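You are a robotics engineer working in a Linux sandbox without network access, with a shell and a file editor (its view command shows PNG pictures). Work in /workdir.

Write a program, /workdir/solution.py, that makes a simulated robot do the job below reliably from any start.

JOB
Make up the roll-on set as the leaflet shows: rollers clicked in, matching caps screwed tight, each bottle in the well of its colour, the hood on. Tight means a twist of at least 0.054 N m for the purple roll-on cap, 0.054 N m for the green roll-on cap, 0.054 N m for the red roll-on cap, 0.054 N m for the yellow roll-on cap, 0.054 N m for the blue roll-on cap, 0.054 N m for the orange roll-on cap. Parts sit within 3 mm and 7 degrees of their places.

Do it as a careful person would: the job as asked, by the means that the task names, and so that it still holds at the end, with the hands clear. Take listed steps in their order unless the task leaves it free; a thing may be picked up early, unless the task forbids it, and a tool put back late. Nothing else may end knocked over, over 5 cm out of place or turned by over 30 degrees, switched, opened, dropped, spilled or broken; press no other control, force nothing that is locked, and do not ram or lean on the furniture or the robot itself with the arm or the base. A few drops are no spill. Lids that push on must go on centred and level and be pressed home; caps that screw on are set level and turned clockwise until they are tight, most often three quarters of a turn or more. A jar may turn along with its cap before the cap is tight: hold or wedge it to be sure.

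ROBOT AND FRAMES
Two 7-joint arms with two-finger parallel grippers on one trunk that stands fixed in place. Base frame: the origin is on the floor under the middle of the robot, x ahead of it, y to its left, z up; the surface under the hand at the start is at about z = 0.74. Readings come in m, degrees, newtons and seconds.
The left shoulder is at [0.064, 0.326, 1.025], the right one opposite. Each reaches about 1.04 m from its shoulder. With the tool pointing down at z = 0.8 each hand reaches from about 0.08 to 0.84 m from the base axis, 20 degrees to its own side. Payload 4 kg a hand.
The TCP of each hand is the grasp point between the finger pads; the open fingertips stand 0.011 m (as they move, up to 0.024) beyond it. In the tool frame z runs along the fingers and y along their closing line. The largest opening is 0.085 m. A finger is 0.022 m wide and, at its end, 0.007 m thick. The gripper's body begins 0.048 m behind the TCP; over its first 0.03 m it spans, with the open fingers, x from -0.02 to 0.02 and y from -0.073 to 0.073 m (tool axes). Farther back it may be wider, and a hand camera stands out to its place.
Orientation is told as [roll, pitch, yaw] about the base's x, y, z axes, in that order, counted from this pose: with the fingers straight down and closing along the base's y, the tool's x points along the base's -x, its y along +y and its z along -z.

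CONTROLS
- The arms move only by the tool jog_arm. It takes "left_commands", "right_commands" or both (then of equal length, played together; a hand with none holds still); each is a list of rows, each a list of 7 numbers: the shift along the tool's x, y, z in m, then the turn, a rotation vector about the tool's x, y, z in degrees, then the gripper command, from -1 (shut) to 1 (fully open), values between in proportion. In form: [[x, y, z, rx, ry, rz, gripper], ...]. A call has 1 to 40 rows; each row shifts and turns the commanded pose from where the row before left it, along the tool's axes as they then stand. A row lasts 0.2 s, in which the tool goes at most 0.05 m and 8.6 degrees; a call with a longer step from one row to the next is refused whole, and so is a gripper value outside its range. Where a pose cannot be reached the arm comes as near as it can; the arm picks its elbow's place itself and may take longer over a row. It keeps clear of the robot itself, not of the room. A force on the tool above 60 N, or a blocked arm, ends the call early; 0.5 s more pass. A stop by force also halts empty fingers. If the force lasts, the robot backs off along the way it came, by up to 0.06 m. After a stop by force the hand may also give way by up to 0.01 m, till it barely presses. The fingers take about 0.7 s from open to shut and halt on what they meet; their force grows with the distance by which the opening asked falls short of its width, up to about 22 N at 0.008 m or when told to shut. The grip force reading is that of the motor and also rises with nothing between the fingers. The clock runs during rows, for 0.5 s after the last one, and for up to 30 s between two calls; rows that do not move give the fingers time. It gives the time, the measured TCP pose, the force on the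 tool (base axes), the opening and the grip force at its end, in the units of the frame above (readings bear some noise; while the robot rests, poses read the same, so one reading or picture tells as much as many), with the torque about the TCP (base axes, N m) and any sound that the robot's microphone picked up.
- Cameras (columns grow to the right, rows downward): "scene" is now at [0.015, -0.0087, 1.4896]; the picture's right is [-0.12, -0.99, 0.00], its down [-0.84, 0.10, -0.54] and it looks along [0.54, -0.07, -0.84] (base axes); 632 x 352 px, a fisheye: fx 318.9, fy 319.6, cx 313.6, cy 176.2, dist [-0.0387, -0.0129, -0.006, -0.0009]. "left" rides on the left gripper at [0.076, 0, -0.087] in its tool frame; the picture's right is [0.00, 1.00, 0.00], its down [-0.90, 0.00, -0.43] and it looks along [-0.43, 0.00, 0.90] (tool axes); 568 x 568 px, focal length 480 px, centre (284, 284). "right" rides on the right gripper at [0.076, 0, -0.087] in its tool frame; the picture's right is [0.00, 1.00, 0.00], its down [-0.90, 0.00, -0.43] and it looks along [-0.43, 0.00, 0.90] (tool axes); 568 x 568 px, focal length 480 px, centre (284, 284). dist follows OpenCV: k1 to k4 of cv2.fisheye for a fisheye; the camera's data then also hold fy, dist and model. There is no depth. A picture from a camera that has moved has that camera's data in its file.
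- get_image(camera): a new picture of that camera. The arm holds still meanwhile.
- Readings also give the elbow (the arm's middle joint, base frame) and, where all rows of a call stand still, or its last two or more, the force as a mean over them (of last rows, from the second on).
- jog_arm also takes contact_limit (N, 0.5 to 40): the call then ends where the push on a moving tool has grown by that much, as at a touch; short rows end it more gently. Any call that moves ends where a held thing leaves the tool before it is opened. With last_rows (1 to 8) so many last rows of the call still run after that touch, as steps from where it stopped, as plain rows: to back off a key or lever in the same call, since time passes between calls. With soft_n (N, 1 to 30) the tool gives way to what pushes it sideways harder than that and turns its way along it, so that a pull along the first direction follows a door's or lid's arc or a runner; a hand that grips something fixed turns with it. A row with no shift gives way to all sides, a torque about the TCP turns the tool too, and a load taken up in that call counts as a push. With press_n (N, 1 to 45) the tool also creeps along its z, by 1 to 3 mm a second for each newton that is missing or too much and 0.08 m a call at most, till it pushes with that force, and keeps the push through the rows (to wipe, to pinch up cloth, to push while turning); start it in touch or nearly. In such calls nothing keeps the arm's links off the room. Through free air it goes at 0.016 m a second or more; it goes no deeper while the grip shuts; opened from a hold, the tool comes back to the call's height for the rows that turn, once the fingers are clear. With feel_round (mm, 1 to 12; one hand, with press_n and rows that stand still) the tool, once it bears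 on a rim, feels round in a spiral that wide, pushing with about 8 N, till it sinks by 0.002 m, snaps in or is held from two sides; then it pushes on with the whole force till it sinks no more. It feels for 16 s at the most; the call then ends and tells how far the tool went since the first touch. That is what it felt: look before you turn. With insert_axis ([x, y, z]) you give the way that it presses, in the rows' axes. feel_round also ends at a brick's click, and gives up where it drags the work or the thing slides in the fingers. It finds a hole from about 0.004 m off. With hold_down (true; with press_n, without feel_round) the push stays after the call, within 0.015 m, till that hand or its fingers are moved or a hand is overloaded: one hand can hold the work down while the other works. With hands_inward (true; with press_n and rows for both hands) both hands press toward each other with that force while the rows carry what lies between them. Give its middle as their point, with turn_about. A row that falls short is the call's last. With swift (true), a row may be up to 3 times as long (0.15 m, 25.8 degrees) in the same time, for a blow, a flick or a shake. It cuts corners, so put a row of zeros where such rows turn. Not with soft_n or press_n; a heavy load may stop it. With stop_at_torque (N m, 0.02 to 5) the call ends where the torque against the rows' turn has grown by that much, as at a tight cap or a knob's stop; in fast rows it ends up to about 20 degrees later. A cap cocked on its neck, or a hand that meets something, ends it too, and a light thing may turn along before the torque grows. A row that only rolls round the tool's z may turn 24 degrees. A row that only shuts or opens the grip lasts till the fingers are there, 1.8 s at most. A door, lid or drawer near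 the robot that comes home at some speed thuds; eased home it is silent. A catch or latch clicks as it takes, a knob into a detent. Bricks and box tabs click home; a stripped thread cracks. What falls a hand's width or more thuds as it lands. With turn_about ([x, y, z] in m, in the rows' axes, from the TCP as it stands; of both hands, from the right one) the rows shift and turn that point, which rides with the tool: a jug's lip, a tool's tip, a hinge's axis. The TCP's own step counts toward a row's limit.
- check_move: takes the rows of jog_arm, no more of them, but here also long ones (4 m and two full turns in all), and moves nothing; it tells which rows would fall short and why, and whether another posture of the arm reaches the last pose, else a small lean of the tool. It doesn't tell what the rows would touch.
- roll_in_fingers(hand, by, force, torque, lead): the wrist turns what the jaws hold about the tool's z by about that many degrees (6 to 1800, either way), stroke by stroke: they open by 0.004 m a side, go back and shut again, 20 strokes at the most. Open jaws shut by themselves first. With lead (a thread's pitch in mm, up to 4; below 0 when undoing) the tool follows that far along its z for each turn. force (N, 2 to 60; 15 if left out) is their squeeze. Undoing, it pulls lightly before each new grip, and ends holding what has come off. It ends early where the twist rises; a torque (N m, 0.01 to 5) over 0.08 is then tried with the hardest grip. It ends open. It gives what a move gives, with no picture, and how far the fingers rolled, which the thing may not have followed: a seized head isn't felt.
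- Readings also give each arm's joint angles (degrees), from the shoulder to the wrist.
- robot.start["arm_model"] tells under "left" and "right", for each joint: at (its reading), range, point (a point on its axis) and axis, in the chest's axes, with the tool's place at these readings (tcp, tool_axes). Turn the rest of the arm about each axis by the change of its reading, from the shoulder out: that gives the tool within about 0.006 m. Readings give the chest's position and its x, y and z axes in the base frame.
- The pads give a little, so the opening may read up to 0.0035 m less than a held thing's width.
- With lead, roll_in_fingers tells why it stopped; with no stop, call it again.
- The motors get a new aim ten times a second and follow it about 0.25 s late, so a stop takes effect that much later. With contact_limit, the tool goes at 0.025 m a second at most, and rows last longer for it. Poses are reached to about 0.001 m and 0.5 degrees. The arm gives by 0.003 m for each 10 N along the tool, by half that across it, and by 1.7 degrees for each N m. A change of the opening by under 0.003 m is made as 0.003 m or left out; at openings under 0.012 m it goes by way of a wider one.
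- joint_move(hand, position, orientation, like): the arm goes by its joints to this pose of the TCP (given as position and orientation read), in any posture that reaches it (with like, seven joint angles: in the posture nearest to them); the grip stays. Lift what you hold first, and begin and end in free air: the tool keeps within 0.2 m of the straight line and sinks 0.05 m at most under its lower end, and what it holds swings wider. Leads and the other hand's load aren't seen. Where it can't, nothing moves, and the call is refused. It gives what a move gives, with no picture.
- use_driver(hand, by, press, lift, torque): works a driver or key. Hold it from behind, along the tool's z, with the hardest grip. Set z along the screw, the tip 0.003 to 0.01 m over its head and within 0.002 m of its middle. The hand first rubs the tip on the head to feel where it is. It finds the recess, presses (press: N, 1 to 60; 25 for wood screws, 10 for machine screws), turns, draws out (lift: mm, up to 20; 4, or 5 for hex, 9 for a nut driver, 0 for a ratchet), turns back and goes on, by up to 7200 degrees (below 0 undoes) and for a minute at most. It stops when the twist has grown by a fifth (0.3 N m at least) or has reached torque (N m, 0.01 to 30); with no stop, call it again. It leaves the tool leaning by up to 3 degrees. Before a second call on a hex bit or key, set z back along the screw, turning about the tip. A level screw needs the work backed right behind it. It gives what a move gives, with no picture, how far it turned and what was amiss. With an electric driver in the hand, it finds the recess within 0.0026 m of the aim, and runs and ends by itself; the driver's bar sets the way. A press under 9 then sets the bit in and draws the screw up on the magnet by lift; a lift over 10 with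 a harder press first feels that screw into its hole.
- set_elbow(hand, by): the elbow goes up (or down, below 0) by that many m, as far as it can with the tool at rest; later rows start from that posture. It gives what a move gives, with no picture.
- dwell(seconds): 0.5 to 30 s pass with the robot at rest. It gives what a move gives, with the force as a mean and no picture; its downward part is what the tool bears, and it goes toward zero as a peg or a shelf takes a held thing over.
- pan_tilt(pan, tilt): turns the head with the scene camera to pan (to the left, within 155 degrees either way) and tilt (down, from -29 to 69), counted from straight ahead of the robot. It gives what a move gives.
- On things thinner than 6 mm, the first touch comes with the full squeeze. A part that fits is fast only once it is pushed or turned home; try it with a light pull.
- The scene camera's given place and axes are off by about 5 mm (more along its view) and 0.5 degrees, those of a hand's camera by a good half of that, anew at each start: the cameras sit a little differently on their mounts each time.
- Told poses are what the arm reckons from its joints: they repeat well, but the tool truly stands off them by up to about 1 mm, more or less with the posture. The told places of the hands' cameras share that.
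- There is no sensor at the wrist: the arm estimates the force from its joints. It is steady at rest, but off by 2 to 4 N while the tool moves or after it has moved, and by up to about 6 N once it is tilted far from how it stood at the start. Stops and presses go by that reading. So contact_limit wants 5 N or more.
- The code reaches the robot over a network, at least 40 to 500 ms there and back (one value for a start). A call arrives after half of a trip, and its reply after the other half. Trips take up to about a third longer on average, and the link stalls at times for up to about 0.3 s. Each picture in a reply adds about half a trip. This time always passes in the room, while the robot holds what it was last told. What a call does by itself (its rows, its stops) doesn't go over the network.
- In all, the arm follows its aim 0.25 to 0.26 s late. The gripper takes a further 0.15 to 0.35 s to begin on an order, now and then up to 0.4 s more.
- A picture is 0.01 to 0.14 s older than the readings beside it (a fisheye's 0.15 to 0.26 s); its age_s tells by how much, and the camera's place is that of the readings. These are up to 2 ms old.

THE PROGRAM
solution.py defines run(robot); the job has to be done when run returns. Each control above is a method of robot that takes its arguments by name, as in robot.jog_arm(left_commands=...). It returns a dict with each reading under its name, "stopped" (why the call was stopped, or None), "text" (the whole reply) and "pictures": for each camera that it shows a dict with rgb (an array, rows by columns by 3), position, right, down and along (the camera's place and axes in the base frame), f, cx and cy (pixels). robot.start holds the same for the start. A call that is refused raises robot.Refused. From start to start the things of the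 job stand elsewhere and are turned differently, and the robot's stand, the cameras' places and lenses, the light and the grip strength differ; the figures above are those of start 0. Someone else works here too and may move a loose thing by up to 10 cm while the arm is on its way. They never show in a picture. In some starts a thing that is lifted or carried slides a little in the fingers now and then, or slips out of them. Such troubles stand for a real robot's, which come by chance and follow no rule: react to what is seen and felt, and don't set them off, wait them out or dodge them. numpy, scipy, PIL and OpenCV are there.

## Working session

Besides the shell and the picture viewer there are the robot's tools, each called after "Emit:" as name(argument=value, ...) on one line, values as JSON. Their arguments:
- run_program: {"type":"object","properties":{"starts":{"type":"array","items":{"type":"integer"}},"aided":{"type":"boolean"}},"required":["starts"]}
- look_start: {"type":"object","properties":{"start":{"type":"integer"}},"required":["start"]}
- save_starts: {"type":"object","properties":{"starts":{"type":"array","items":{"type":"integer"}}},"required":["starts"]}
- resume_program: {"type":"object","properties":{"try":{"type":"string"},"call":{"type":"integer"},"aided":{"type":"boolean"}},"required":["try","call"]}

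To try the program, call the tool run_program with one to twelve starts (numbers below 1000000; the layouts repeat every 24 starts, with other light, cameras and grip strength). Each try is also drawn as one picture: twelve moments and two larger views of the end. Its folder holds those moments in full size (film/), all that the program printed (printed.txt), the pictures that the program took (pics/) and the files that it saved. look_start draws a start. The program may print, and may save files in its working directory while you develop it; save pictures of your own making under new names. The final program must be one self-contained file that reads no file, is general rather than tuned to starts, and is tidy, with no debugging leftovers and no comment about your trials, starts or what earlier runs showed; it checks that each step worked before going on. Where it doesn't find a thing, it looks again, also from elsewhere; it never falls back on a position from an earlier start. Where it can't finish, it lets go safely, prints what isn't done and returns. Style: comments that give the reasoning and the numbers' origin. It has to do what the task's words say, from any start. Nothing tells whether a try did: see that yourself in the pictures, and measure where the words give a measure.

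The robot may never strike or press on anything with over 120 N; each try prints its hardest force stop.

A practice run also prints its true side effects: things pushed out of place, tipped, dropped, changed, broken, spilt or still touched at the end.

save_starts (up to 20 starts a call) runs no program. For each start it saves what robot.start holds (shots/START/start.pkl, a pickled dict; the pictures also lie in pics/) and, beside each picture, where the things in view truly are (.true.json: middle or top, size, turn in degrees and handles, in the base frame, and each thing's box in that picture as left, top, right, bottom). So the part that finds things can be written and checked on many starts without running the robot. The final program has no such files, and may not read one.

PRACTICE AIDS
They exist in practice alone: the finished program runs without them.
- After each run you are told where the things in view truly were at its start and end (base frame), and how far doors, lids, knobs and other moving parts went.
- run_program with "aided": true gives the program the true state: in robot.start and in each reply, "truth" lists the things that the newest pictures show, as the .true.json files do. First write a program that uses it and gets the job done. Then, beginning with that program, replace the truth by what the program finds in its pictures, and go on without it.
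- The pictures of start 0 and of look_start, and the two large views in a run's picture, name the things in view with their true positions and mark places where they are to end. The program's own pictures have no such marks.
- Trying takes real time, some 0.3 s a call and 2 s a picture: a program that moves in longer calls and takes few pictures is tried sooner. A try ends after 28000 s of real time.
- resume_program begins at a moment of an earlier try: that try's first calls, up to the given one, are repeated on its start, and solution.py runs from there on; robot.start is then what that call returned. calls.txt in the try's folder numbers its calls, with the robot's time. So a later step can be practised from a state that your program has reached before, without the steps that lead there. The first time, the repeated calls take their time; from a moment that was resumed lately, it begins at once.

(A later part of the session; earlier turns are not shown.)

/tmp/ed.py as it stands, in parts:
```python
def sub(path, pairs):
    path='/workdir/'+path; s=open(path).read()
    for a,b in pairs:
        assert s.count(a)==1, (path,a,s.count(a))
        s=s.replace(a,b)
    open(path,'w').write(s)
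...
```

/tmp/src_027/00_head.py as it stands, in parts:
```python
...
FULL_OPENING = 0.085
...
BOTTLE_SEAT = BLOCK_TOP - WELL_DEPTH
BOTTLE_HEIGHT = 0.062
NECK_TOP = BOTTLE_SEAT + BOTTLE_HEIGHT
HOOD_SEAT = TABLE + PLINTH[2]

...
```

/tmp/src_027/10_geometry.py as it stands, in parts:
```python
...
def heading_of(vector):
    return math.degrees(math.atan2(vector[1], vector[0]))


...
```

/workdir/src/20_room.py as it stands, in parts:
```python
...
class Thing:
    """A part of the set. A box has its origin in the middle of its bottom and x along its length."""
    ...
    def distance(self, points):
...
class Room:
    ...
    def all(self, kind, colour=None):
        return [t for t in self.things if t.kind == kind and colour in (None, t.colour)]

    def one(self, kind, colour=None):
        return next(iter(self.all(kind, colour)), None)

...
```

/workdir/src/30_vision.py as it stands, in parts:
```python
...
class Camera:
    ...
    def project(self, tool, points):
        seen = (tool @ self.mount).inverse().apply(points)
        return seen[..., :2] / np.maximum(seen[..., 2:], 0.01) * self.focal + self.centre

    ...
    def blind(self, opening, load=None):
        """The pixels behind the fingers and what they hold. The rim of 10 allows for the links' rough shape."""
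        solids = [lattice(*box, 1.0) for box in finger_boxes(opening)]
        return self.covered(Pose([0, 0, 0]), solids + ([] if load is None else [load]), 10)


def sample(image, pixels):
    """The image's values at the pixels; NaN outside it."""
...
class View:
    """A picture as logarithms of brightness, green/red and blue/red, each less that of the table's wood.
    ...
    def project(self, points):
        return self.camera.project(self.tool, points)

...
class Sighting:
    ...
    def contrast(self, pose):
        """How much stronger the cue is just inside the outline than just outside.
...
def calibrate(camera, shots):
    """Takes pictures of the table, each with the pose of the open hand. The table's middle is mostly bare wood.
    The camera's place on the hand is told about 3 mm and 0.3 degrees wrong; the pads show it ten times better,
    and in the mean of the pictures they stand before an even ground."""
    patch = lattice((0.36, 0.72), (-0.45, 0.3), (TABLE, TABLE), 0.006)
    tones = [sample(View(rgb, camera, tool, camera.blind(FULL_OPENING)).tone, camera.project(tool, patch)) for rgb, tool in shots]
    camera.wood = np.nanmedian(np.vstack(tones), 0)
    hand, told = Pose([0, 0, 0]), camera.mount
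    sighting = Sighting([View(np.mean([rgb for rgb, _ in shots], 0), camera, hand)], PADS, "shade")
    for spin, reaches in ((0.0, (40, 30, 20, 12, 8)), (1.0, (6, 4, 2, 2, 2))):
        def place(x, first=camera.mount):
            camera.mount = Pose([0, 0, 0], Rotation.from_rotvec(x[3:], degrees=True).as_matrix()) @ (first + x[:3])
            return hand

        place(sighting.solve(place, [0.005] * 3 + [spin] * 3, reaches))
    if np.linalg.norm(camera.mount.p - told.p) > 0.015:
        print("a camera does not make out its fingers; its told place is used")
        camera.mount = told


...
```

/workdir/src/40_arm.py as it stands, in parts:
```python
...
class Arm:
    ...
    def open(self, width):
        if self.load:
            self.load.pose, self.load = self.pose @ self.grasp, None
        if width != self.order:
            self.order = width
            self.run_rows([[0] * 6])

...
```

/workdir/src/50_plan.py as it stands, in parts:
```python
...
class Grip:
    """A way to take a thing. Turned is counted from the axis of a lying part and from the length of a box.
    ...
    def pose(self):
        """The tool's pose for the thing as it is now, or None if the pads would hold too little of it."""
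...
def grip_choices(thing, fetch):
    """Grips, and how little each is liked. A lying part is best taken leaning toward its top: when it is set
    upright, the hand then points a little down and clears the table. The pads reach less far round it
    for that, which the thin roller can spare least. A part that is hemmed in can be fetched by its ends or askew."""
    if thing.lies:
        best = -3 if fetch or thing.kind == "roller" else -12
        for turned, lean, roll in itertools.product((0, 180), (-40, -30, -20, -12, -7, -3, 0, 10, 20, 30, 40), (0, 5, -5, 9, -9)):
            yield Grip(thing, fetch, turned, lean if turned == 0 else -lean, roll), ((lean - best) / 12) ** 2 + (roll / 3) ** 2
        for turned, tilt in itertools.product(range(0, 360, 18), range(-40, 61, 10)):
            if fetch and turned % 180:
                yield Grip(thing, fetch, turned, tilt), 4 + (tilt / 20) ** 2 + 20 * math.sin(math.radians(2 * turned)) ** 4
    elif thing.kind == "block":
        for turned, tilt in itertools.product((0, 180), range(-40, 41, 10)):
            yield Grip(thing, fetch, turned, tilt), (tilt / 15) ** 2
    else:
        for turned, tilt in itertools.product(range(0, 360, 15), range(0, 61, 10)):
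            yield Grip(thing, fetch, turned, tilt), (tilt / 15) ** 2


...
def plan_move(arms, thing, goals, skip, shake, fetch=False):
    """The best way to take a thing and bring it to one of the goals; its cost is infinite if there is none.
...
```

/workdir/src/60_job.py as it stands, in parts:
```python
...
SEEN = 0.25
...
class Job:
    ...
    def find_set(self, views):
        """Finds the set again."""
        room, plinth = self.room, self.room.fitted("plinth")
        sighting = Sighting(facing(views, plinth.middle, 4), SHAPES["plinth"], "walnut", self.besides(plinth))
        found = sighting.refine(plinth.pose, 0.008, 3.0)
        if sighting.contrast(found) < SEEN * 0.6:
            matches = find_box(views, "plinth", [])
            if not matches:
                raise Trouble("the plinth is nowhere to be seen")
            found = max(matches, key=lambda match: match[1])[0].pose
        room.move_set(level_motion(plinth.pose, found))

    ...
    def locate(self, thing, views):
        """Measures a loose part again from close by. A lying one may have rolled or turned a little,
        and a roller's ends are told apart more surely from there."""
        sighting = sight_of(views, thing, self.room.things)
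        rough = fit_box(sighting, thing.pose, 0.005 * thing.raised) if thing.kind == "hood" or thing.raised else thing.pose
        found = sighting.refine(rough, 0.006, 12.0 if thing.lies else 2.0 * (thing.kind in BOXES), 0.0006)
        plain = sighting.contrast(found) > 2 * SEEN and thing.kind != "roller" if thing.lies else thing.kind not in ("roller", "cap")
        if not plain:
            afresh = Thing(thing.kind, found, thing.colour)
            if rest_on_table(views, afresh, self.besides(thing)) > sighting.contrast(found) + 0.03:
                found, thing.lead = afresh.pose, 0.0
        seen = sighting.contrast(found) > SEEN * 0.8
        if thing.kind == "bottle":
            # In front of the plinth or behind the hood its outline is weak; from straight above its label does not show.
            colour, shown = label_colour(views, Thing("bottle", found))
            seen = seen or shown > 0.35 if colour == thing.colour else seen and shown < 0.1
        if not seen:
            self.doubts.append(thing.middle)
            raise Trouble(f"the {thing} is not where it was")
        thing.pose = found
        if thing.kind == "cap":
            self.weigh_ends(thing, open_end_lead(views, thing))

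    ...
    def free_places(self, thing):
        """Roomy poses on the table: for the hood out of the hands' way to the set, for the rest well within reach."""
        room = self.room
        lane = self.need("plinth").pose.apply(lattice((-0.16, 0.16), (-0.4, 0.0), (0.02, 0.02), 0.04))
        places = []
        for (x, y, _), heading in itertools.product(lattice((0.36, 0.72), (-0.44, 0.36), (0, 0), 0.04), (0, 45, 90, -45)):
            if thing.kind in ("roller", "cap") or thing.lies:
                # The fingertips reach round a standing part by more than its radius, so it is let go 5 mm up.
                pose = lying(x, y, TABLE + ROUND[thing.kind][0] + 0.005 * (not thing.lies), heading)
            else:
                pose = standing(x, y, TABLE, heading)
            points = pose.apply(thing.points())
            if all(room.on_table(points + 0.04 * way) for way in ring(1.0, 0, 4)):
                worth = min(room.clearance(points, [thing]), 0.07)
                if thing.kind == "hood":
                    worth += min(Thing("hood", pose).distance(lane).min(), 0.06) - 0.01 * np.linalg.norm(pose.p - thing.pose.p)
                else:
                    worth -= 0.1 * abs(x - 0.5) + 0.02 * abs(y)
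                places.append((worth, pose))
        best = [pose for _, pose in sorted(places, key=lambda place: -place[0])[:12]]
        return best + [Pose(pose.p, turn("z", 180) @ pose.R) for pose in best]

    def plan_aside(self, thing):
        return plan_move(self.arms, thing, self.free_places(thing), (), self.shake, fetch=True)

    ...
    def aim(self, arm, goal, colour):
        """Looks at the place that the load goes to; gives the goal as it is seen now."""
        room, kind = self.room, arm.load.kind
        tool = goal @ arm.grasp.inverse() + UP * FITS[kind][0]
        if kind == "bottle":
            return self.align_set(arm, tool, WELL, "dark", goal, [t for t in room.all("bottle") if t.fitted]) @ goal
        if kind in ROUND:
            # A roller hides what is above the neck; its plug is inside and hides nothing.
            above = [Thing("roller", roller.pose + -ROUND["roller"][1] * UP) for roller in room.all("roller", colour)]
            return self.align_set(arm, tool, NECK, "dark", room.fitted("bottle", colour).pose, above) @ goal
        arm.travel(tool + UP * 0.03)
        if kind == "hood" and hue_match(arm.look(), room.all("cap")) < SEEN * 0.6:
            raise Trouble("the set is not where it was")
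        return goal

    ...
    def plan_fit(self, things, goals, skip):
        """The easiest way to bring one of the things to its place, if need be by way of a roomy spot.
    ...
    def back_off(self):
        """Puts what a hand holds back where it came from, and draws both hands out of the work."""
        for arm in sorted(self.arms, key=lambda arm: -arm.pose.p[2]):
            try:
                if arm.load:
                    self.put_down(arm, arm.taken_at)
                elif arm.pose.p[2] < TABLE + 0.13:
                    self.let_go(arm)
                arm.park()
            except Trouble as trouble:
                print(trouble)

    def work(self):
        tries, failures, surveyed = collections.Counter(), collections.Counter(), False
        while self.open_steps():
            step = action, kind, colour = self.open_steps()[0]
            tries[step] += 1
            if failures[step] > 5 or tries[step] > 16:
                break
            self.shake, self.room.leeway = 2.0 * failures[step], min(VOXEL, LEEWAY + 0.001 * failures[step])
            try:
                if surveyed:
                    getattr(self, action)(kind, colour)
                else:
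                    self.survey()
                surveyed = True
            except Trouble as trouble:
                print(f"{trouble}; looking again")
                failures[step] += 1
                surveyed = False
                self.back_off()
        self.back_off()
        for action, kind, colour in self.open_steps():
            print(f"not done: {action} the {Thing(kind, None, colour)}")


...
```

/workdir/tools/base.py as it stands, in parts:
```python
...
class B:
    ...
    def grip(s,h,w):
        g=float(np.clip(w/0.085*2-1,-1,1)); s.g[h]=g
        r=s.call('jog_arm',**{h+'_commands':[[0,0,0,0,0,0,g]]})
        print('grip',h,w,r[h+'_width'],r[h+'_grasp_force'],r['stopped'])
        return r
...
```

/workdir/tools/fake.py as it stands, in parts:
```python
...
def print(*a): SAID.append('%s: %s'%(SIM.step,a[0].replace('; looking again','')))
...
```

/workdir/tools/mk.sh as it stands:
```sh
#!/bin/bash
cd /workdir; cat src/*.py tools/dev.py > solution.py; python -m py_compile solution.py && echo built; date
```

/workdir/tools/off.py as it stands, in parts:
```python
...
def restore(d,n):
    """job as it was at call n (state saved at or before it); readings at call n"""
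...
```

```bash
cd /workdir; for r in 0.008 0.012 0.016; do sed -i "s/ROUND\[thing.kind\]\[0\] + 0\.0[0-9]* \* (not thing.lies)/ROUND[thing.kind][0] + $r * (not thing.lies)/" src/60_job.py; grep -n "not thing.lies), heading" src/60_job.py; OMP_NUM_THREADS=1 python /tmp/p1.py 2>&1 | tail -4; done
```

```text
229:                pose = lying(x, y, TABLE + ROUND[thing.kind][0] + 0.008 * (not thing.lies), heading)
False 168 168 [0, 10, 20, 30, 40, 50, 60] 95 [(np.float64(0.0), 'left', 120, 0, 0), (np.float64(0.0), 'left', 300, 0, 0), (np.float64(0.0), 'left', 315, 0, 0), (np.float64(0.0), 'left', 330, 0, 0), (np.float64(0.0), 'right', 120, 0, 0), (np.float64(0.0), 'right', 135, 0, 0)] [0, 10, 20, 30, 40, 50, 60]
True 168 168 [0, 10, 20, 30, 40, 50, 60] 95 [(np.float64(0.0), 'left', 120, 0, 0), (np.float64(0.0), 'left', 300, 0, 0), (np.float64(0.0), 'left', 315, 0, 0), (np.float64(0.0), 'left', 330, 0, 0), (np.float64(0.0), 'right', 120, 0, 0), (np.float64(0.0), 'right', 135, 0, 0)] [0, 10, 20, 30, 40, 50, 60]
aside 11.145256730220645
(120, 50, array([0.52  , 0.2   , 0.7578]), array([-1.,  0.,  0.]), np.float64(15.704300797373168))
229:                pose = lying(x, y, TABLE + ROUND[thing.kind][0] + 0.012 * (not thing.lies), heading)
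False 168 168 [0, 10, 20, 30, 40, 50, 60] 95 [(np.float64(0.0), 'left', 120, 0, 0), (np.float64(0.0), 'left', 300, 0, 0), (np.float64(0.0), 'left', 315, 0, 0), (np.float64(0.0), 'left', 330, 0, 0), (np.float64(0.0), 'right', 120, 0, 0), (np.float64(0.0), 'right', 135, 0, 0)] [0, 10, 20, 30, 40, 50, 60]
True 168 168 [0, 10, 20, 30, 40, 50, 60] 95 [(np.float64(0.0), 'left', 120, 0, 0), (np.float64(0.0), 'left', 300, 0, 0), (np.float64(0.0), 'left', 315, 0, 0), (np.float64(0.0), 'left', 330, 0, 0), (np.float64(0.0), 'right', 120, 0, 0), (np.float64(0.0), 'right', 135, 0, 0)] [0, 10, 20, 30, 40, 50, 60]
aside 11.149560068711434
(120, 50, array([0.52  , 0.2   , 0.7618]), array([-1.,  0.,  0.]), np.float64(15.553755751537498))
229:                pose = lying(x, y, TABLE + ROUND[thing.kind][0] + 0.016 * (not thing.lies), heading)
False 168 168 [0, 10, 20, 30, 40, 50, 60] 95 [(np.float64(0.0), 'left', 120, 0, 0), (np.float64(0.0), 'left', 300, 0, 0), (np.float64(0.0), 'left', 315, 0, 0), (np.float64(0.0), 'left', 330, 0, 0), (np.float64(0.0), 'right', 120, 0, 0), (np.float64(0.0), 'right', 135, 0, 0)] [0, 10, 20, 30, 40, 50, 60]
True 168 168 [0, 10, 20, 30, 40, 50, 60] 95 [(np.float64(0.0), 'left', 120, 0, 0), (np.float64(0.0), 'left', 300, 0, 0), (np.float64(0.0), 'left', 315, 0, 0), (np.float64(0.0), 'left', 330, 0, 0), (np.float64(0.0), 'right', 120, 0, 0), (np.float64(0.0), 'right', 135, 0, 0)] [0, 10, 20, 30, 40, 50, 60]
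aside 11.155634194673224
(120, 50, array([0.52  , 0.2   , 0.7658]), array([-1.,  0.,  0.]), np.float64(15.559824251471145))
```

```bash
cd /workdir; cat /tmp/ed.py; sed -i "s/ROUND\[thing.kind\]\[0\] + 0\.016 \* (not thing.lies)/ROUND[thing.kind][0] + 0.009 * (not thing.lies)/; s/so it is let go 5 mm up/so it is let go 9 mm up/" src/60_job.py
cat src/*.py > /tmp/all.py; python - <<'E'
import re,ast,collections
s=open('/tmp/all.py').read()
t=ast.parse(s)
names=set()
for n in ast.walk(t):
    if isinstance(n,(ast.FunctionDef,ast.ClassDef)): names.add(n.name)
    if isinstance(n,ast.Name) and isinstance(n.ctx,ast.Store): names.add(n.id)
    if isinstance(n,ast.Attribute) and isinstance(n.ctx,ast.Store): names.add(n.attr)
    if isinstance(n,ast.arg): names.add(n.arg)
print([n for n in names if len(re.findall(r'\b'+n+r'\b',s))<2])
for i,l in enumerate(s.split('\n'),1):
    if len(l)>125: print(i,len(l),l[:100])
print(collections.Counter(len(l)//10*10 for l in s.split('\n') if len(l)>109))
E
python -m pyflakes /tmp/all.py; python -m pycodestyle --version
```

```text
def sub(path, pairs):
    path='/workdir/'+path; s=open(path).read()
    for a,b in pairs:
        assert s.count(a)==1, (path,a,s.count(a))
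        s=s.replace(a,b)
    open(path,'w').write(s)
def between(path, a, b, new):
    path='/workdir/'+path; s=open(path).read(); i=s.index(a); j=s.index(b,i+1) if b else len(s)
    open(path,'w').write(s[:i]+new+s[j:])
['__matmul__', 'NECK_TOP', 'run', '__str__', '__add__', '__lt__']
659 130     tones = [sample(View(rgb, camera, tool, camera.blind(FULL_OPENING)).tone, camera.project(tool, p
1344 130         for turned, lean, roll in itertools.product((0, 180), (-40, -30, -20, -12, -7, -3, 0, 10, 20
1345 127             yield Grip(thing, fetch, turned, lean if turned == 0 else -lean, roll), ((lean - best) /
1576 133         plain = sighting.contrast(found) > 2 * SEEN and thing.kind != "roller" if thing.lies else th
1669 127                     worth += min(Thing("hood", pose).distance(lane).min(), 0.06) - 0.01 * np.linalg.
Counter({110: 84, 120: 26, 130: 3})
python3.13: No module named pyflakes
python3.13: No module named pycodestyle
```

```bash
cd /workdir; cp -r src /tmp/src_029b; cat > /tmp/e30.py <<'E'
exec(open('/tmp/ed.py').read())
sub('src/00_head.py',[("NECK_TOP = BOTTLE_SEAT + BOTTLE_HEIGHT\n","")])
sub('src/30_vision.py',[
('''    tones = [sample(View(rgb, camera, tool, camera.blind(FULL_OPENING)).tone, camera.project(tool, patch)) for rgb, tool in shots]
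''','''    fingers = camera.blind(FULL_OPENING)
    tones = [sample(View(rgb, camera, tool, fingers).tone, camera.project(tool, patch)) for rgb, tool in shots]
''')])
sub('src/50_plan.py',[
('''        for turned, lean, roll in itertools.product((0, 180), (-40, -30, -20, -12, -7, -3, 0, 10, 20, 30, 40), (0, 5, -5, 9, -9)):
            yield Grip(thing, fetch, turned, lean if turned == 0 else -lean, roll), ((lean - best) / 12) ** 2 + (roll / 3) ** 2
''','''        leans = (-40, -30, -20, -12, -7, -3, 0, 10, 20, 30, 40)
        for turned, lean, roll in itertools.product((0, 180), leans, (0, 5, -5, 9, -9)):
            dislike = ((lean - best) / 12) ** 2 + (roll / 3) ** 2
            yield Grip(thing, fetch, turned, -lean if turned else lean, roll), dislike
''')])
sub('src/60_job.py',[
('''        plain = sighting.contrast(found) > 2 * SEEN and thing.kind != "roller" if thing.lies else thing.kind not in ("roller", "cap")
        if not plain:
''','''        # Rollers, upright caps and parts that lie with a weak outline are easily taken to rest in another way.
        if thing.kind == "roller" or (sighting.contrast(found) <= 2 * SEEN if thing.lies else thing.kind == "cap"):
'''),
('''                    worth += min(Thing("hood", pose).distance(lane).min(), 0.06) - 0.01 * np.linalg.norm(pose.p - thing.pose.p)
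''','''                    worth += min(Thing("hood", pose).distance(lane).min(), 0.06)
                    worth -= 0.01 * np.linalg.norm(pose.p - thing.pose.p)
'''),
('''        """Finds the set again."""
''','''        """Finds the set by its plinth: near where it was, or else anywhere on the table."""
'''),
('''        """Looks at the place that the load goes to; gives the goal as it is seen now."""
''','''        """Brings the load near its place and gives the goal as it is seen from there.
        A box's place was measured before; the caps that show through the hood confirm it."""
'''),
('''    def work(self):
''','''    def work(self):
        """Does the first open step, again and again. After any trouble the whole table is surveyed anew,
        since a part may have been moved or dropped. A step is given up after six failures."""
'''),
('''            except Trouble as trouble:
                print(f"{trouble}; looking again")
''','''            except (Trouble, ValueError, cv2.error) as trouble:
                # The last two come from a fit to pictures that show nothing of use.
                print(f"{trouble}; looking again")
'''),
])
E
python /tmp/e30.py; for f in src/*.py; do tail -c 60 $f | od -c | tail -3 | head -2; done; sed -n 1,3p tools/dev.py | cat -A | cut -c1-40; cat src/*.py | grep -n -B3 '^# ------' | head -60
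```

```text
0000040       t   h   e       m   e   s   s   a   g   e       s   a   y
0000060   s       h   o   w   .   "   "   "  \n  \n  \n
0000040   i   n   g   e   r   s       +       b   o   d   y       +    
0000060   [   c   a   m   e   r   a   ]   )  \n  \n  \n
0000040   n   (   )   )  \n                                   r   e   t
0000060   u   r   n       l   e   a   s   t  \n  \n  \n
0000040   (   1   8   )   )   ,       0   ,       0   .   2   7   )   ,
0000060       h   e   i   g   h   t   s   )  \n  \n  \n
0000040                                   s   e   l   f   .   t   r   a
0000060   v   e   l   (   r   e   s   t   )  \n  \n  \n
0000040   s   [   k   e   y   ]   )   ]   )  \n                   r   e
0000060   t   u   r   n       b   e   s   t  \n  \n  \n
0000040   b   o   t   )   :  \n                   J   o   b   (   r   o
0000060   b   o   t   )   .   w   o   r   k   (   )  \n
$
$
# ======================= development wr
41-    """A step did not work; the message says how."""
42-
43-
44:# ---------------------------------------------------------------- geometry
--
254-    return np.vstack(fingers + body + [camera])
255-
256-
257:# ---------------------------------------------------------------- what stands on the table
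--
369-        return least
370-
371-
372:# ---------------------------------------------------------------- pictures
--
498-        raise KeyError(name)
499-
500-
501:# ---------------------------------------------------------------- outlines
--
671-        camera.mount = told
672-
673-
674:# ---------------------------------------------------------------- finding things
--
960-    return np.where(depth > 0, np.clip((depth - 1.5 * VOXEL) / math.tan(math.radians(18)), 0, 0.27), heights)
961-
962-
963:# ---------------------------------------------------------------- the arms
--
1277-            self.travel(rest)
1278-
1279-
1280:# ---------------------------------------------------------------- grips
--
1433-    return best
1434-
1435-
1436:# ---------------------------------------------------------------- the job
```

```bash
cd /workdir; export OMP_NUM_THREADS=1; (python tools/fake.py 0 3 > /tmp/f0.txt 2>&1 &) ; python tools/fake.py 5 8 > /tmp/f1.txt 2>&1; sleep 20; cat /tmp/f0.txt /tmp/f1.txt; sh tools/mk.sh
```

```text
0 set(0.63,0.03) OK 78s 1299 aside: roller> worst 24.9 fit roller orange | arms 0.028 tighten blue  ['fit roller orange: no hand can bring the roller to its place', 'fit roller orange: the right hand has no room to look']
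5 set(0.63,0.00) OK 52s 1046 aside: roller>red cap> worst 5.5 fit cap red | arms 0.028 tighten purple  
8 set(0.69,0.02) OK 53s 1051 aside: hood>roller> worst 5.3 fit roller orange | arms 0.028 tighten yellow  
built
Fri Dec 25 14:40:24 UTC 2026
```

Emit:
run_program(starts=[41,51,52,55,57,59], aided=true)

```text
start 41: the program ran to its end; ended at 2534 s after 1362 calls; force stops 0; side effects: none; picture: runs/030_start41/film.png
truly, at the start (base frame, m): dark wooden plinth middle [0.675, -0.14, 0.747], turned -90.0 degrees; bamboo well block middle [0.597, -0.171, 0.755], turned -84.0 degrees; purple lavender roll-on bottle middle [0.624, 0.049, 0.771], turned -146.0 degrees; green tea tree roll-on bottle middle [0.554, 0.002, 0.771], turned 38.0 degrees; red rosehip roll-on bottle middle [0.751, 0.121, 0.771], turned -28.0 degrees; yellow chamomile roll-on bottle middle [0.703, 0.131, 0.771], turned 97.0 degrees; blue juniper roll-on bottle middle [0.498, -0.24, 0.771], turned 2.0 degrees; orange neroli roll-on bottle middle [0.682, 0.024, 0.771], turned -109.0 degrees; clear display hood middle [0.795, -0.13, 0.794], turned -85.0 degrees; white roller insert middle [0.758, -0.28, 0.746], turned -124.0 degrees; white roller insert middle [0.405, -0.323, 0.746], turned 92.0 degrees; white roller insert middle [0.527, -0.074, 0.746], turned -56.0 degrees; white roller insert middle [0.526, -0.316, 0.746], turned 162.0 degrees; white roller insert middle [0.587, -0.383, 0.746], turned 90.0 degrees; purple roll-on cap middle [0.805, -0.327, 0.75], turned 176.0 degrees; green roll-on cap middle [0.45, 0.182, 0.75], turned 76.0 degrees
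truly, at the end (base frame, m): dark wooden plinth middle [0.677, -0.14, 0.747], turned -90.0 degrees; bamboo well block middle [0.677, -0.14, 0.762], turned -90.0 degrees; purple lavender roll-on bottle middle [0.678, -0.053, 0.788], turned -57.0 degrees; yellow chamomile roll-on bottle middle [0.677, -0.157, 0.788], turned -164.0 degrees; orange neroli roll-on bottle middle [0.677, -0.227, 0.788], turned -11.0 degrees; clear display hood middle [0.522, 0.12, 0.794], turned 0.0 degrees; purple roll-on cap middle [0.678, -0.053, 0.827], turned -179.0 degrees; green roll-on cap middle [0.677, -0.087, 0.827], turned 26.0 degrees; red roll-on cap middle [0.677, -0.123, 0.827], turned 179.0 degrees; yellow roll-on cap middle [0.677, -0.157, 0.827], turned 179.0 degrees; ring rest middle [0.595, -0.545, 0.748], turned -90.0 degrees; purple tester lipstick middle [0.672, 0.536, 0.777], turned -98.0 degrees; purple scent flask middle [0.65, -0.63, 0.779], turned -90.0 degrees
calls 1362 | the fingers did not get the green cap; l | not done: fit the orange cap

start 51: the program ran to its end; ended at 2894 s after 1400 calls; force stops 0; side effects: none; picture: runs/030_start51/film.png
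truly, at the start (base frame, m): dark wooden plinth middle [0.641, -0.084, 0.747], turned -79.0 degrees; bamboo well block middle [0.539, -0.087, 0.755], turned -87.0 degrees; purple lavender roll-on bottle middle [0.368, -0.074, 0.771], turned -47.0 degrees; green tea tree roll-on bottle middle [0.509, 0.168, 0.771], turned 168.0 degrees; red rosehip roll-on bottle middle [0.589, 0.187, 0.771], turned 16.0 degrees; yellow chamomile roll-on bottle middle [0.648, 0.114, 0.771], turned 118.0 degrees; blue juniper roll-on bottle middle [0.55, 0.055, 0.771], turned -49.0 degrees; orange neroli roll-on bottle middle [0.476, -0.04, 0.771], turned 123.0 degrees; clear display hood middle [0.75, -0.08, 0.794], turned -93.0 degrees; white roller insert middle [0.382, -0.133, 0.746], turned -120.0 degrees; white roller insert middle [0.757, -0.283, 0.746], turned 41.0 degrees; white roller insert middle [0.534, -0.256, 0.746], turned -123.0 degrees; white roller insert middle [0.433, -0.21, 0.746], turned -79.0 degrees; white roller insert middle [0.476, -0.191, 0.746], turned -44.0 degrees; white roller insert middle [0.726, -0.232, 0.746], turned -35.0 degrees; purple roll-on cap middle [0.664, -0.421, 0.75], turned -4.0 degrees
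truly, at the end (base frame, m): dark wooden plinth middle [0.643, -0.085, 0.747], turned -78.0 degrees; bamboo well block middle [0.643, -0.085, 0.762], turned -78.0 degrees; yellow chamomile roll-on bottle middle [0.646, -0.102, 0.788], turned -136.0 degrees; blue juniper roll-on bottle middle [0.653, -0.136, 0.788], turned 54.0 degrees; orange neroli roll-on bottle middle [0.661, -0.171, 0.788], turned -152.0 degrees; clear display hood middle [0.644, -0.084, 0.808], turned -78.0 degrees; purple roll-on cap middle [0.625, 0.001, 0.822], turned -160.0 degrees; yellow roll-on cap middle [0.646, -0.102, 0.822], turned -174.0 degrees; blue roll-on cap middle [0.653, -0.136, 0.822], turned -167.0 degrees; orange roll-on cap middle [0.661, -0.171, 0.822], turned -166.0 degrees; ring rest middle [0.545, -0.495, 0.748], turned -90.0 degrees; purple scent flask middle [0.6, -0.58, 0.779], turned -90.0 degrees; tall gold cap middle [0.545, -0.68, 0.757], turned -90.0 degrees; purple tester lipstick middle [0.622, 0.586, 0.777], turned -98.0 degrees; roller holder middle [0.625, -0.315, 0.747], turned -90.0 degrees
calls 1400 | the fingers did not get the red cap; loo

start 52: the program ran to its end; ended at 3965 s after 1794 calls; force stops 0; side effects: none; picture: runs/030_start52/film.png
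truly, at the start (base frame, m): dark wooden plinth middle [0.605, -0.086, 0.747], turned -89.0 degrees; bamboo well block middle [0.395, -0.169, 0.755], turned 2.0 degrees; purple lavender roll-on bottle middle [0.619, 0.158, 0.771], turned 136.0 degrees; green tea tree roll-on bottle middle [0.374, -0.059, 0.771], turned 89.0 degrees; red rosehip roll-on bottle middle [0.624, 0.282, 0.771], turned 73.0 degrees; yellow chamomile roll-on bottle middle [0.632, 0.062, 0.771], turned 67.0 degrees; blue juniper roll-on bottle middle [0.652, 0.204, 0.771], turned -118.0 degrees; orange neroli roll-on bottle middle [0.529, -0.028, 0.771], turned 85.0 degrees; clear display hood middle [0.744, -0.092, 0.794], turned -87.0 degrees; white roller insert middle [0.465, -0.25, 0.746], turned -154.0 degrees; white roller insert middle [0.668, -0.221, 0.747], turned -153.0 degrees; white roller insert middle [0.681, -0.15, 0.746], turned 22.0 degrees; white roller insert middle [0.77, -0.286, 0.746], turned -160.0 degrees; white roller insert middle [0.523, -0.216, 0.746], turned 164.0 degrees; white roller insert middle [0.674, -0.075, 0.746], turned 118.0 degrees; purple roll-on cap middle [0.482, -0.29, 0.75], turned 84.0 degrees
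truly, at the end (base frame, m): dark wooden plinth middle [0.605, -0.087, 0.747], turned -88.0 degrees; bamboo well block middle [0.605, -0.087, 0.762], turned -88.0 degrees; yellow chamomile roll-on bottle middle [0.605, -0.105, 0.788], turned 152.0 degrees; blue juniper roll-on bottle middle [0.606, -0.139, 0.788], turned -166.0 degrees; orange neroli roll-on bottle middle [0.607, -0.175, 0.788], turned 174.0 degrees; clear display hood middle [0.605, -0.088, 0.808], turned -88.0 degrees; yellow roll-on cap middle [0.605, -0.105, 0.822], turned 176.0 degrees; blue roll-on cap middle [0.606, -0.139, 0.822], turned 177.0 degrees; orange roll-on cap middle [0.607, -0.175, 0.822], turned -178.0 degrees; white neck ring middle [0.545, -0.495, 0.756], turned -90.0 degrees; ring rest middle [0.545, -0.495, 0.748], turned -90.0 degrees; purple scent flask middle [0.6, -0.58, 0.779], turned -90.0 degrees; tall gold cap middle [0.545, -0.68, 0.757], turned -90.0 degrees; gold collar middle [0.625, -0.498, 0.747], turned -90.0 degrees; purple tester lipstick middle [0.622, 0.586, 0.777], turned -98.0 degrees; silver spray pump middle [0.64, -0.668, 0.789], turned -90.0 degrees
calls 1794 | the fingers did not get the roller; look | no hand can bring the roller to its plac | the right hand has no room to look; look | the right hand has no room to look; look | the right hand has no room to look; look | the right hand has no room to look; look

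start 55: the program ran to its end; ended at 2858 s after 1414 calls; force stops 0; side effects: none; picture: runs/030_start55/film.png
truly, at the start (base frame, m): dark wooden plinth middle [0.625, 0.01, 0.747], turned -90.0 degrees; bamboo well block middle [0.45, -0.048, 0.755], turned -167.0 degrees; purple lavender roll-on bottle middle [0.6, 0.323, 0.771], turned 164.0 degrees; green tea tree roll-on bottle middle [0.695, -0.073, 0.771], turned 147.0 degrees; red rosehip roll-on bottle middle [0.614, 0.163, 0.771], turned -48.0 degrees; yellow chamomile roll-on bottle middle [0.414, 0.051, 0.771], turned -115.0 degrees; blue juniper roll-on bottle middle [0.629, 0.209, 0.771], turned 81.0 degrees; orange neroli roll-on bottle middle [0.464, 0.05, 0.771], turned 137.0 degrees; clear display hood middle [0.752, 0.058, 0.794], turned -88.0 degrees; white roller insert middle [0.687, -0.01, 0.746], turned 35.0 degrees; white roller insert middle [0.567, -0.31, 0.746], turned -131.0 degrees; white roller insert middle [0.755, -0.153, 0.746], turned 38.0 degrees; white roller insert middle [0.559, 0.109, 0.746], turned 173.0 degrees; white roller insert middle [0.54, 0.037, 0.746], turned 159.0 degrees; white roller insert middle [0.754, -0.071, 0.747], turned 93.0 degrees; purple roll-on cap middle [0.433, -0.345, 0.75], turned -95.0 degrees
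truly, at the end (base frame, m): dark wooden plinth middle [0.625, 0.012, 0.747], turned -90.0 degrees; bamboo well block middle [0.625, 0.013, 0.762], turned -90.0 degrees; purple lavender roll-on bottle middle [0.625, 0.1, 0.788], turned -103.0 degrees; green tea tree roll-on bottle middle [0.625, 0.065, 0.788], turned -123.0 degrees; red rosehip roll-on bottle middle [0.625, 0.03, 0.788], turned 33.0 degrees; yellow chamomile roll-on bottle middle [0.625, -0.005, 0.788], turned -31.0 degrees; blue juniper roll-on bottle middle [0.624, -0.04, 0.788], turned 152.0 degrees; clear display hood middle [0.625, 0.012, 0.808], turned -90.0 degrees; purple roll-on cap middle [0.625, 0.1, 0.822], turned -175.0 degrees; green roll-on cap middle [0.625, 0.065, 0.822], turned -178.0 degrees; red roll-on cap middle [0.625, 0.03, 0.822], turned -169.0 degrees; yellow roll-on cap middle [0.625, -0.005, 0.822], turned 177.0 degrees; blue roll-on cap middle [0.624, -0.04, 0.822], turned 177.0 degrees; orange roll-on cap middle [0.625, -0.075, 0.822], turned -170.0 degrees; black spray button middle [0.522, -0.52, 0.746], turned -90.0 degrees; white neck ring middle [0.545, -0.395, 0.756], turned -90.0 degrees
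calls 1414 | the fingers did not get the roller; look

start 57: the program ran to its end; ended at 3837 s after 1579 calls; force stops 0; side effects: none; picture: runs/030_start57/film.png
truly, at the start (base frame, m): dark wooden plinth middle [0.626, -0.159, 0.747], turned -87.0 degrees; bamboo well block middle [0.475, 0.045, 0.755], turned 176.0 degrees; purple lavender roll-on bottle middle [0.726, -0.123, 0.771], turned 121.0 degrees; green tea tree roll-on bottle middle [0.743, 0.099, 0.771], turned 149.0 degrees; red rosehip roll-on bottle middle [0.644, 0.103, 0.771], turned -143.0 degrees; yellow chamomile roll-on bottle middle [0.533, -0.104, 0.771], turned -41.0 degrees; blue juniper roll-on bottle middle [0.689, 0.067, 0.771], turned 147.0 degrees; orange neroli roll-on bottle middle [0.746, -0.007, 0.771], turned -83.0 degrees; clear display hood middle [0.407, -0.252, 0.794], turned -87.0 degrees; white roller insert middle [0.753, -0.222, 0.746], turned 123.0 degrees; white roller insert middle [0.714, -0.065, 0.746], turned 123.0 degrees; white roller insert middle [0.751, -0.315, 0.746], turned -170.0 degrees; white roller insert middle [0.465, -0.021, 0.746], turned 124.0 degrees; white roller insert middle [0.709, -0.278, 0.746], turned 82.0 degrees; purple roll-on cap middle [0.696, -0.229, 0.75], turned 102.0 degrees; green roll-on cap middle [0.492, 0.156, 0.75], turned -81.0 degrees
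truly, at the end (base frame, m): dark wooden plinth middle [0.622, -0.16, 0.747], turned -85.0 degrees; bamboo well block middle [0.622, -0.16, 0.762], turned -85.0 degrees; purple lavender roll-on bottle middle [0.614, -0.073, 0.788], turned -141.0 degrees; clear display hood middle [0.622, -0.159, 0.808], turned -85.0 degrees; purple roll-on cap middle [0.614, -0.073, 0.822], turned 179.0 degrees; ring rest middle [0.545, -0.545, 0.748], turned -90.0 degrees; purple tester lipstick middle [0.622, 0.536, 0.777], turned -98.0 degrees; purple scent flask middle [0.6, -0.63, 0.779], turned -90.0 degrees; gold collar middle [0.625, -0.548, 0.747], turned -90.0 degrees; roller holder middle [0.625, -0.365, 0.747], turned -90.0 degrees
calls 1579 | the roller does not go in; looking again | the hood slipped out of the fingers; loo

start 59: the program ran to its end; ended at 2646 s after 1287 calls; force stops 0; side effects: none; picture: runs/030_start59/film.png
truly, at the start (base frame, m): dark wooden plinth middle [0.672, -0.123, 0.747], turned -93.0 degrees; bamboo well block middle [0.582, -0.193, 0.755], turned 83.0 degrees; purple lavender roll-on bottle middle [0.528, -0.007, 0.771], turned 135.0 degrees; green tea tree roll-on bottle middle [0.474, -0.128, 0.771], turned 43.0 degrees; red rosehip roll-on bottle middle [0.456, -0.014, 0.771], turned 146.0 degrees; yellow chamomile roll-on bottle middle [0.709, 0.113, 0.771], turned 113.0 degrees; blue juniper roll-on bottle middle [0.565, 0.136, 0.771], turned 18.0 degrees; orange neroli roll-on bottle middle [0.703, 0.156, 0.771], turned -8.0 degrees; clear display hood middle [0.762, -0.135, 0.794], turned -86.0 degrees; white roller insert middle [0.78, -0.318, 0.746], turned -49.0 degrees; white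 roller insert middle [0.492, -0.078, 0.746], turned -31.0 degrees; white roller insert middle [0.676, -0.495, 0.746], turned 155.0 degrees; white roller insert middle [0.557, -0.335, 0.746], turned 19.0 degrees; white roller insert middle [0.553, -0.459, 0.746], turned -174.0 degrees; white roller insert middle [0.435, -0.387, 0.746], turned 94.0 degrees; purple roll-on cap middle [0.615, -0.467, 0.75], turned -103.0 degrees
truly, at the end (base frame, m): dark wooden plinth middle [0.675, -0.12, 0.747], turned -94.0 degrees; bamboo well block middle [0.675, -0.12, 0.762], turned -94.0 degrees; yellow chamomile roll-on bottle middle [0.673, -0.138, 0.788], turned 96.0 degrees; blue juniper roll-on bottle middle [0.671, -0.172, 0.788], turned 97.0 degrees; orange neroli roll-on bottle middle [0.669, -0.207, 0.788], turned 86.0 degrees; clear display hood middle [0.674, -0.12, 0.808], turned -94.0 degrees; yellow roll-on cap middle [0.673, -0.138, 0.822], turned 172.0 degrees; blue roll-on cap middle [0.671, -0.172, 0.822], turned 171.0 degrees; orange roll-on cap middle [0.669, -0.207, 0.822], turned 162.0 degrees; ring rest middle [0.595, -0.545, 0.748], turned -90.0 degrees; purple tester lipstick middle [0.672, 0.536, 0.777], turned -98.0 degrees; purple scent flask middle [0.65, -0.63, 0.779], turned -90.0 degrees
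calls 1287 | the fingers did not get the roller; look
```

```bash
cd /workdir; for s in 41 51 52 55 57 59; do echo == $s; grep '!!' runs/030_start$s/notes.txt | cut -c1-120; done; grep -n -A60 "fit cap orange" runs/030_start41/notes.txt | cut -c1-220 | head -70
```

```text
== 41
  !! [697] the fingers did not get the green cap
== 51
  !! [782] the fingers did not get the red cap
== 52
  !! [380] joint_move was refused: it found no way there; nothing moved
  !! [382] joint_move was refused: it found no way there; nothing moved
  !! [525] the fingers did not get the roller
  !! [674] no hand can bring the roller to its place
  !! [757] the right hand has no room to look
  !! [834] the right hand has no room to look
  !! [913] the right hand has no room to look
  !! [990] the right hand has no room to look
  !! [1381] joint_move was refused: it found no way there; nothing moved
== 55
  !! [336] the fingers did not get the roller
== 57
  !! [389] the roller does not go in
  !! [591] joint_move was refused: it found no way there; nothing moved
  !! [593] joint_move was refused: it found no way there; nothing moved
  !! [1460] the hood slipped out of the fingers
== 59
  !! [320] joint_move was refused: it found no way there; nothing moved
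  !! [417] the fingers did not get the roller
  !! [519] joint_move was refused: it found no way there; nothing moved
  !! [937] joint_move was refused: it found no way there; nothing moved
183:fit cap orange  (call 954, t=1574, real 1232, cpu 114)
184-  plan ASIDE (0.52,0.12) hood (0.794,-0.130) right (105, 10, 0) cost 1.3
185-  locate [964] hood contrast 1.08 err [-0.6  0.  -9.3] yaw -0.2 tilt 0
186:fit cap orange  (call 981, t=1631, real 1278, cpu 125)
187-  plan ASIDE (0.52,0.12) hood (0.520,0.120) left (0, 0, 0) cost 0.0
188-  locate [992] hood contrast 0.88 err [ -0.2  -0.  -10.2] yaw -0.0 tilt 0
189:fit cap orange  (call 1007, t=1698, real 1327, cpu 136)
190-  plan ASIDE (0.52,0.12) hood (0.520,0.120) left (0, 0, 0) cost 0.0
191-  locate [1017] hood contrast 0.90 err [-2.   0.5 -9.9] yaw -0.1 tilt 0
192:fit cap orange  (call 1032, t=1758, real 1378, cpu 154)
193-  plan ASIDE (0.52,0.12) hood (0.520,0.120) left (0, 0, 0) cost 0.0
194-  locate [1042] hood contrast 0.90 err [-1.7  0.8 -9.8] yaw -0.2 tilt 0
195:fit cap orange  (call 1057, t=1819, real 1430, cpu 172)
196-  plan ASIDE (0.52,0.12) hood (0.520,0.120) left (0, 0, 0) cost 0.0
197-  locate [1067] hood contrast 0.91 err [-1.1  0.4 -9.4] yaw -0.2 tilt 0
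198:fit cap orange  (call 1082, t=1875, real 1473, cpu 187)
199-  plan ASIDE (0.52,0.12) hood (0.520,0.120) left (0, 0, 0) cost 0.0
200-  locate [1092] hood contrast 0.87 err [ -1.5   0.8 -10.4] yaw -0.3 tilt 0
201:fit cap orange  (call 1107, t=1930, real 1513, cpu 199)
202-  plan ASIDE (0.52,0.12) hood (0.520,0.120) left (0, 0, 0) cost 0.0
203-  locate [1117] hood contrast 0.89 err [-1.6  0.4 -9.6] yaw -0.3 tilt 0
204:fit cap orange  (call 1132, t=1992, real 1562, cpu 218)
205-  plan ASIDE (0.52,0.12) hood (0.520,0.120) left (0, 0, 0) cost 0.0
206-  locate [1142] hood contrast 0.88 err [ -2.1   0.3 -10.2] yaw 0.0 tilt 0
207:fit cap orange  (call 1158, t=2046, real 1600, cpu 230)
208-  plan ASIDE (0.52,0.12) hood (0.520,0.120) left (0, 0, 0) cost 0.0
209-  locate [1168] hood contrast 0.92 err [-0.8  0.  -9. ] yaw 0.1 tilt 0
210:fit cap orange  (call 1183, t=2105, real 1644, cpu 247)
211-  plan ASIDE (0.52,0.12) hood (0.520,0.120) left (0, 0, 0) cost 0.0
212-  locate [1193] hood contrast 0.89 err [-0.9  0.8 -9.6] yaw -0.3 tilt 0
213:fit cap orange  (call 1208, t=2162, real 1687, cpu 262)
214-  plan ASIDE (0.52,0.12) hood (0.520,0.120) left (0, 0, 0) cost 0.0
215-  locate [1218] hood contrast 0.91 err [-0.8  0.  -9.5] yaw 0.1 tilt 0
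216:fit cap orange  (call 1233, t=2220, real 1732, cpu 278)
217-  plan ASIDE (0.52,0.12) hood (0.520,0.120) left (0, 0, 0) cost 0.0
218-  locate [1243] hood contrast 0.92 err [-2.   0.5 -9.7] yaw 0.4 tilt 0
219:fit cap orange  (call 1259, t=2283, real 1781, cpu 297)
220-  plan ASIDE (0.52,0.12) hood (0.520,0.120) left (0, 0, 0) cost 0.0
221-  locate [1269] hood contrast 0.89 err [ -1.2   1.  -10. ] yaw -0.1 tilt 0
222:fit cap orange  (call 1284, t=2344, real 1828, cpu 316)
223-  plan ASIDE (0.52,0.12) hood (0.520,0.120) left (0, 0, 0) cost 0.0
224-  locate [1294] hood contrast 0.90 err [-1.8 -0.1 -9.5] yaw -0.1 tilt 0
225:fit cap orange  (call 1309, t=2405, real 1877, cpu 336)
226-  plan ASIDE (0.52,0.12) hood (0.520,0.120) left (0, 0, 0) cost 0.0
227-  locate [1319] hood contrast 0.88 err [ -2.1   0.5 -10.2] yaw -0.2 tilt 0
228:fit cap orange  (call 1334, t=2465, real 1928, cpu 353)
229-  plan ASIDE (0.52,0.12) hood (0.520,0.120) left (0, 0, 0) cost 0.0
230-  locate [1344] hood contrast 0.91 err [-1.4  0.1 -9.6] yaw -0.3 tilt 0
231-  > not done: fit the orange cap
232-  > not done: tighten the purple cap
233-  > not done: tighten the green cap
234-  > not done: tighten the red cap
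235-  > not done: tighten the yellow cap
236-  > not done: tighten the blue cap
237-  > not done: tighten the orange cap
238-  > not done: fit the hood
```

View /workdir/runs/030_start41/film.png

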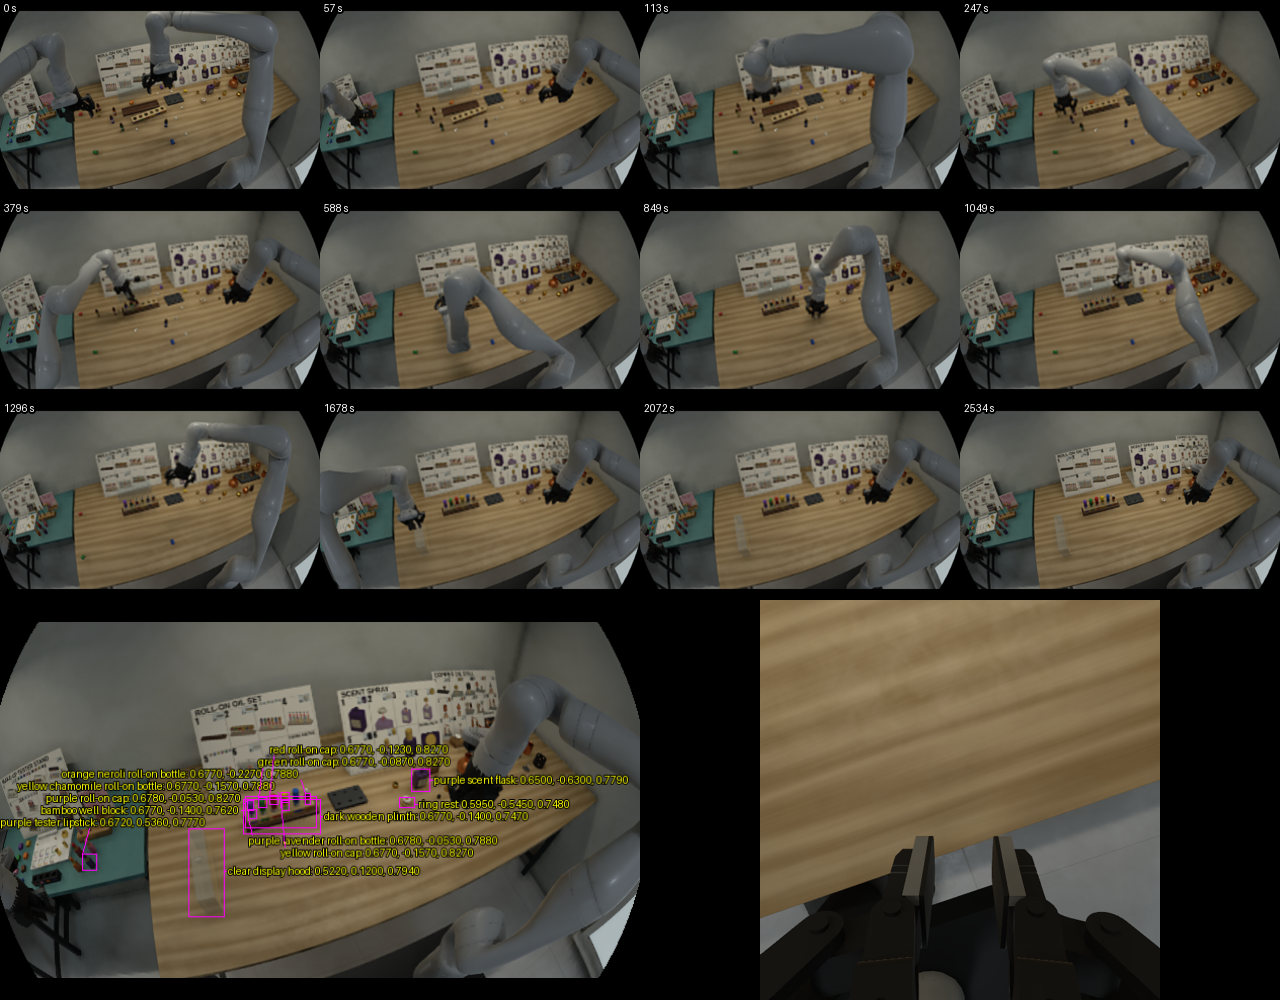

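```bash
cd /workdir; export OMP_NUM_THREADS=1; grep "stock" runs/030_start41/notes.txt | cut -c1-900; cat > /tmp/p2.py <<'E'
exec(open('/workdir/tools/off.py').read())
d=sys.argv[1]; n=int(sys.argv[2]); kind,col=sys.argv[3:5]
job=restore(d,n); room=job.room
ts=[t for t in room.all(kind) if not t.fitted and t.colour in (None,col)]
seat=job.seat(kind,col); below=[t for t in room.things if t.fitted and t.colour==col]
def show(tag):
    for t in ts:
        p=plan_move(job.arms,t,[seat],below,job.shake); a=job.plan_aside(t)
        print(tag,t,t.middle,heading_of(t.pose.R[:,2]),'direct',p.cost,p.grip and (p.arm.name,p.grip.turned,p.grip.tilt,p.grip.roll),'aside',a.cost,a.grip and (a.arm.name,a.grip.turned,a.grip.tilt,a.goal.p))
        if a.grip:
            pl,t.pose=t.pose,a.goal; q=plan_move(job.arms,t,[seat],below,job.shake); t.pose=pl; print('    then',q.cost,q.grip and (q.arm.name,q.grip.turned,q.grip.tilt))
    print(tag,'fit',job.plan_fit(ts,[seat],below).cost)
show('with')
h=room.one('hood'); print(h.pose.p,h.pose.yaw); room.things.remove(h); show('without'); room.things.append(h)
E
python /tmp/p2.py 030_start41 954 cap orange; python /tmp/p2.py 030_start41 981 cap orange
```

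```text
  stock block(0.597,-0.171), plinth(0.675,-0.140), hood(0.794,-0.131), purple cap(0.805,-0.327L), green cap(0.448,0.183L), red cap(0.750,0.256L), yellow cap(0.715,-0.469L), blue cap(0.384,-0.233L), orange cap(0.733,-0.096L), purple bottle(0.624,0.049), green bottle(0.553,0.002), red bottle(0.750,0.121), yellow bottle(0.702,0.132), blue bottle(0.498,-0.239), orange bottle(0.681,0.024), roller(0.404,-0.323L), roller(0.757,-0.281L), roller(0.527,-0.075L), roller(0.744,-0.377L), roller(0.587,-0.382L), roller(0.526,-0.315L)
  stock hood(0.794,-0.130), green cap(0.435,0.260L), red cap(0.750,0.255L), yellow cap(0.715,-0.469L), blue cap(0.384,-0.234L), orange cap(0.733,-0.095L)
with orange cap [ 0.7333 -0.0953  0.7498] -51.97458226247848 direct inf None aside 27.02883620594448 ('right', 54, 10, array([0.52  , 0.    , 0.7498]))
    then 0.21650590321213825 ('right', 0, -7)
with fit 31.245342109156617
[ 0.7939 -0.1304  0.74  ] -85.3255991641968
without orange cap [ 0.7333 -0.0953  0.7498] -51.97458226247848 direct 16.846828620030454 ('right', 0, -12, 5) aside 8.29371785701695 ('right', 72, 0, array([0.48  , 0.    , 0.7498]))
    then 0.2154908685232181 ('right', 0, -12)
without fit 12.50920872554017
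with orange cap [ 0.7333 -0.0953  0.7498] -51.97458226247848 direct 16.846828620030454 ('right', 0, -12, 5) aside 8.29371785701695 ('right', 72, 0, array([0.48  , 0.    , 0.7498]))
    then 5.985444560068306 ('right', 0, 0)
with fit 16.846828620030454
[0.52 0.12 0.74] 180.0
without orange cap [ 0.7333 -0.0953  0.7498] -51.97458226247848 direct 16.846828620030454 ('right', 0, -12, 5) aside 8.29371785701695 ('right', 72, 0, array([0.48  , 0.    , 0.7498]))
    then 0.2154908685232181 ('right', 0, -12)
without fit 12.50920872554017
```

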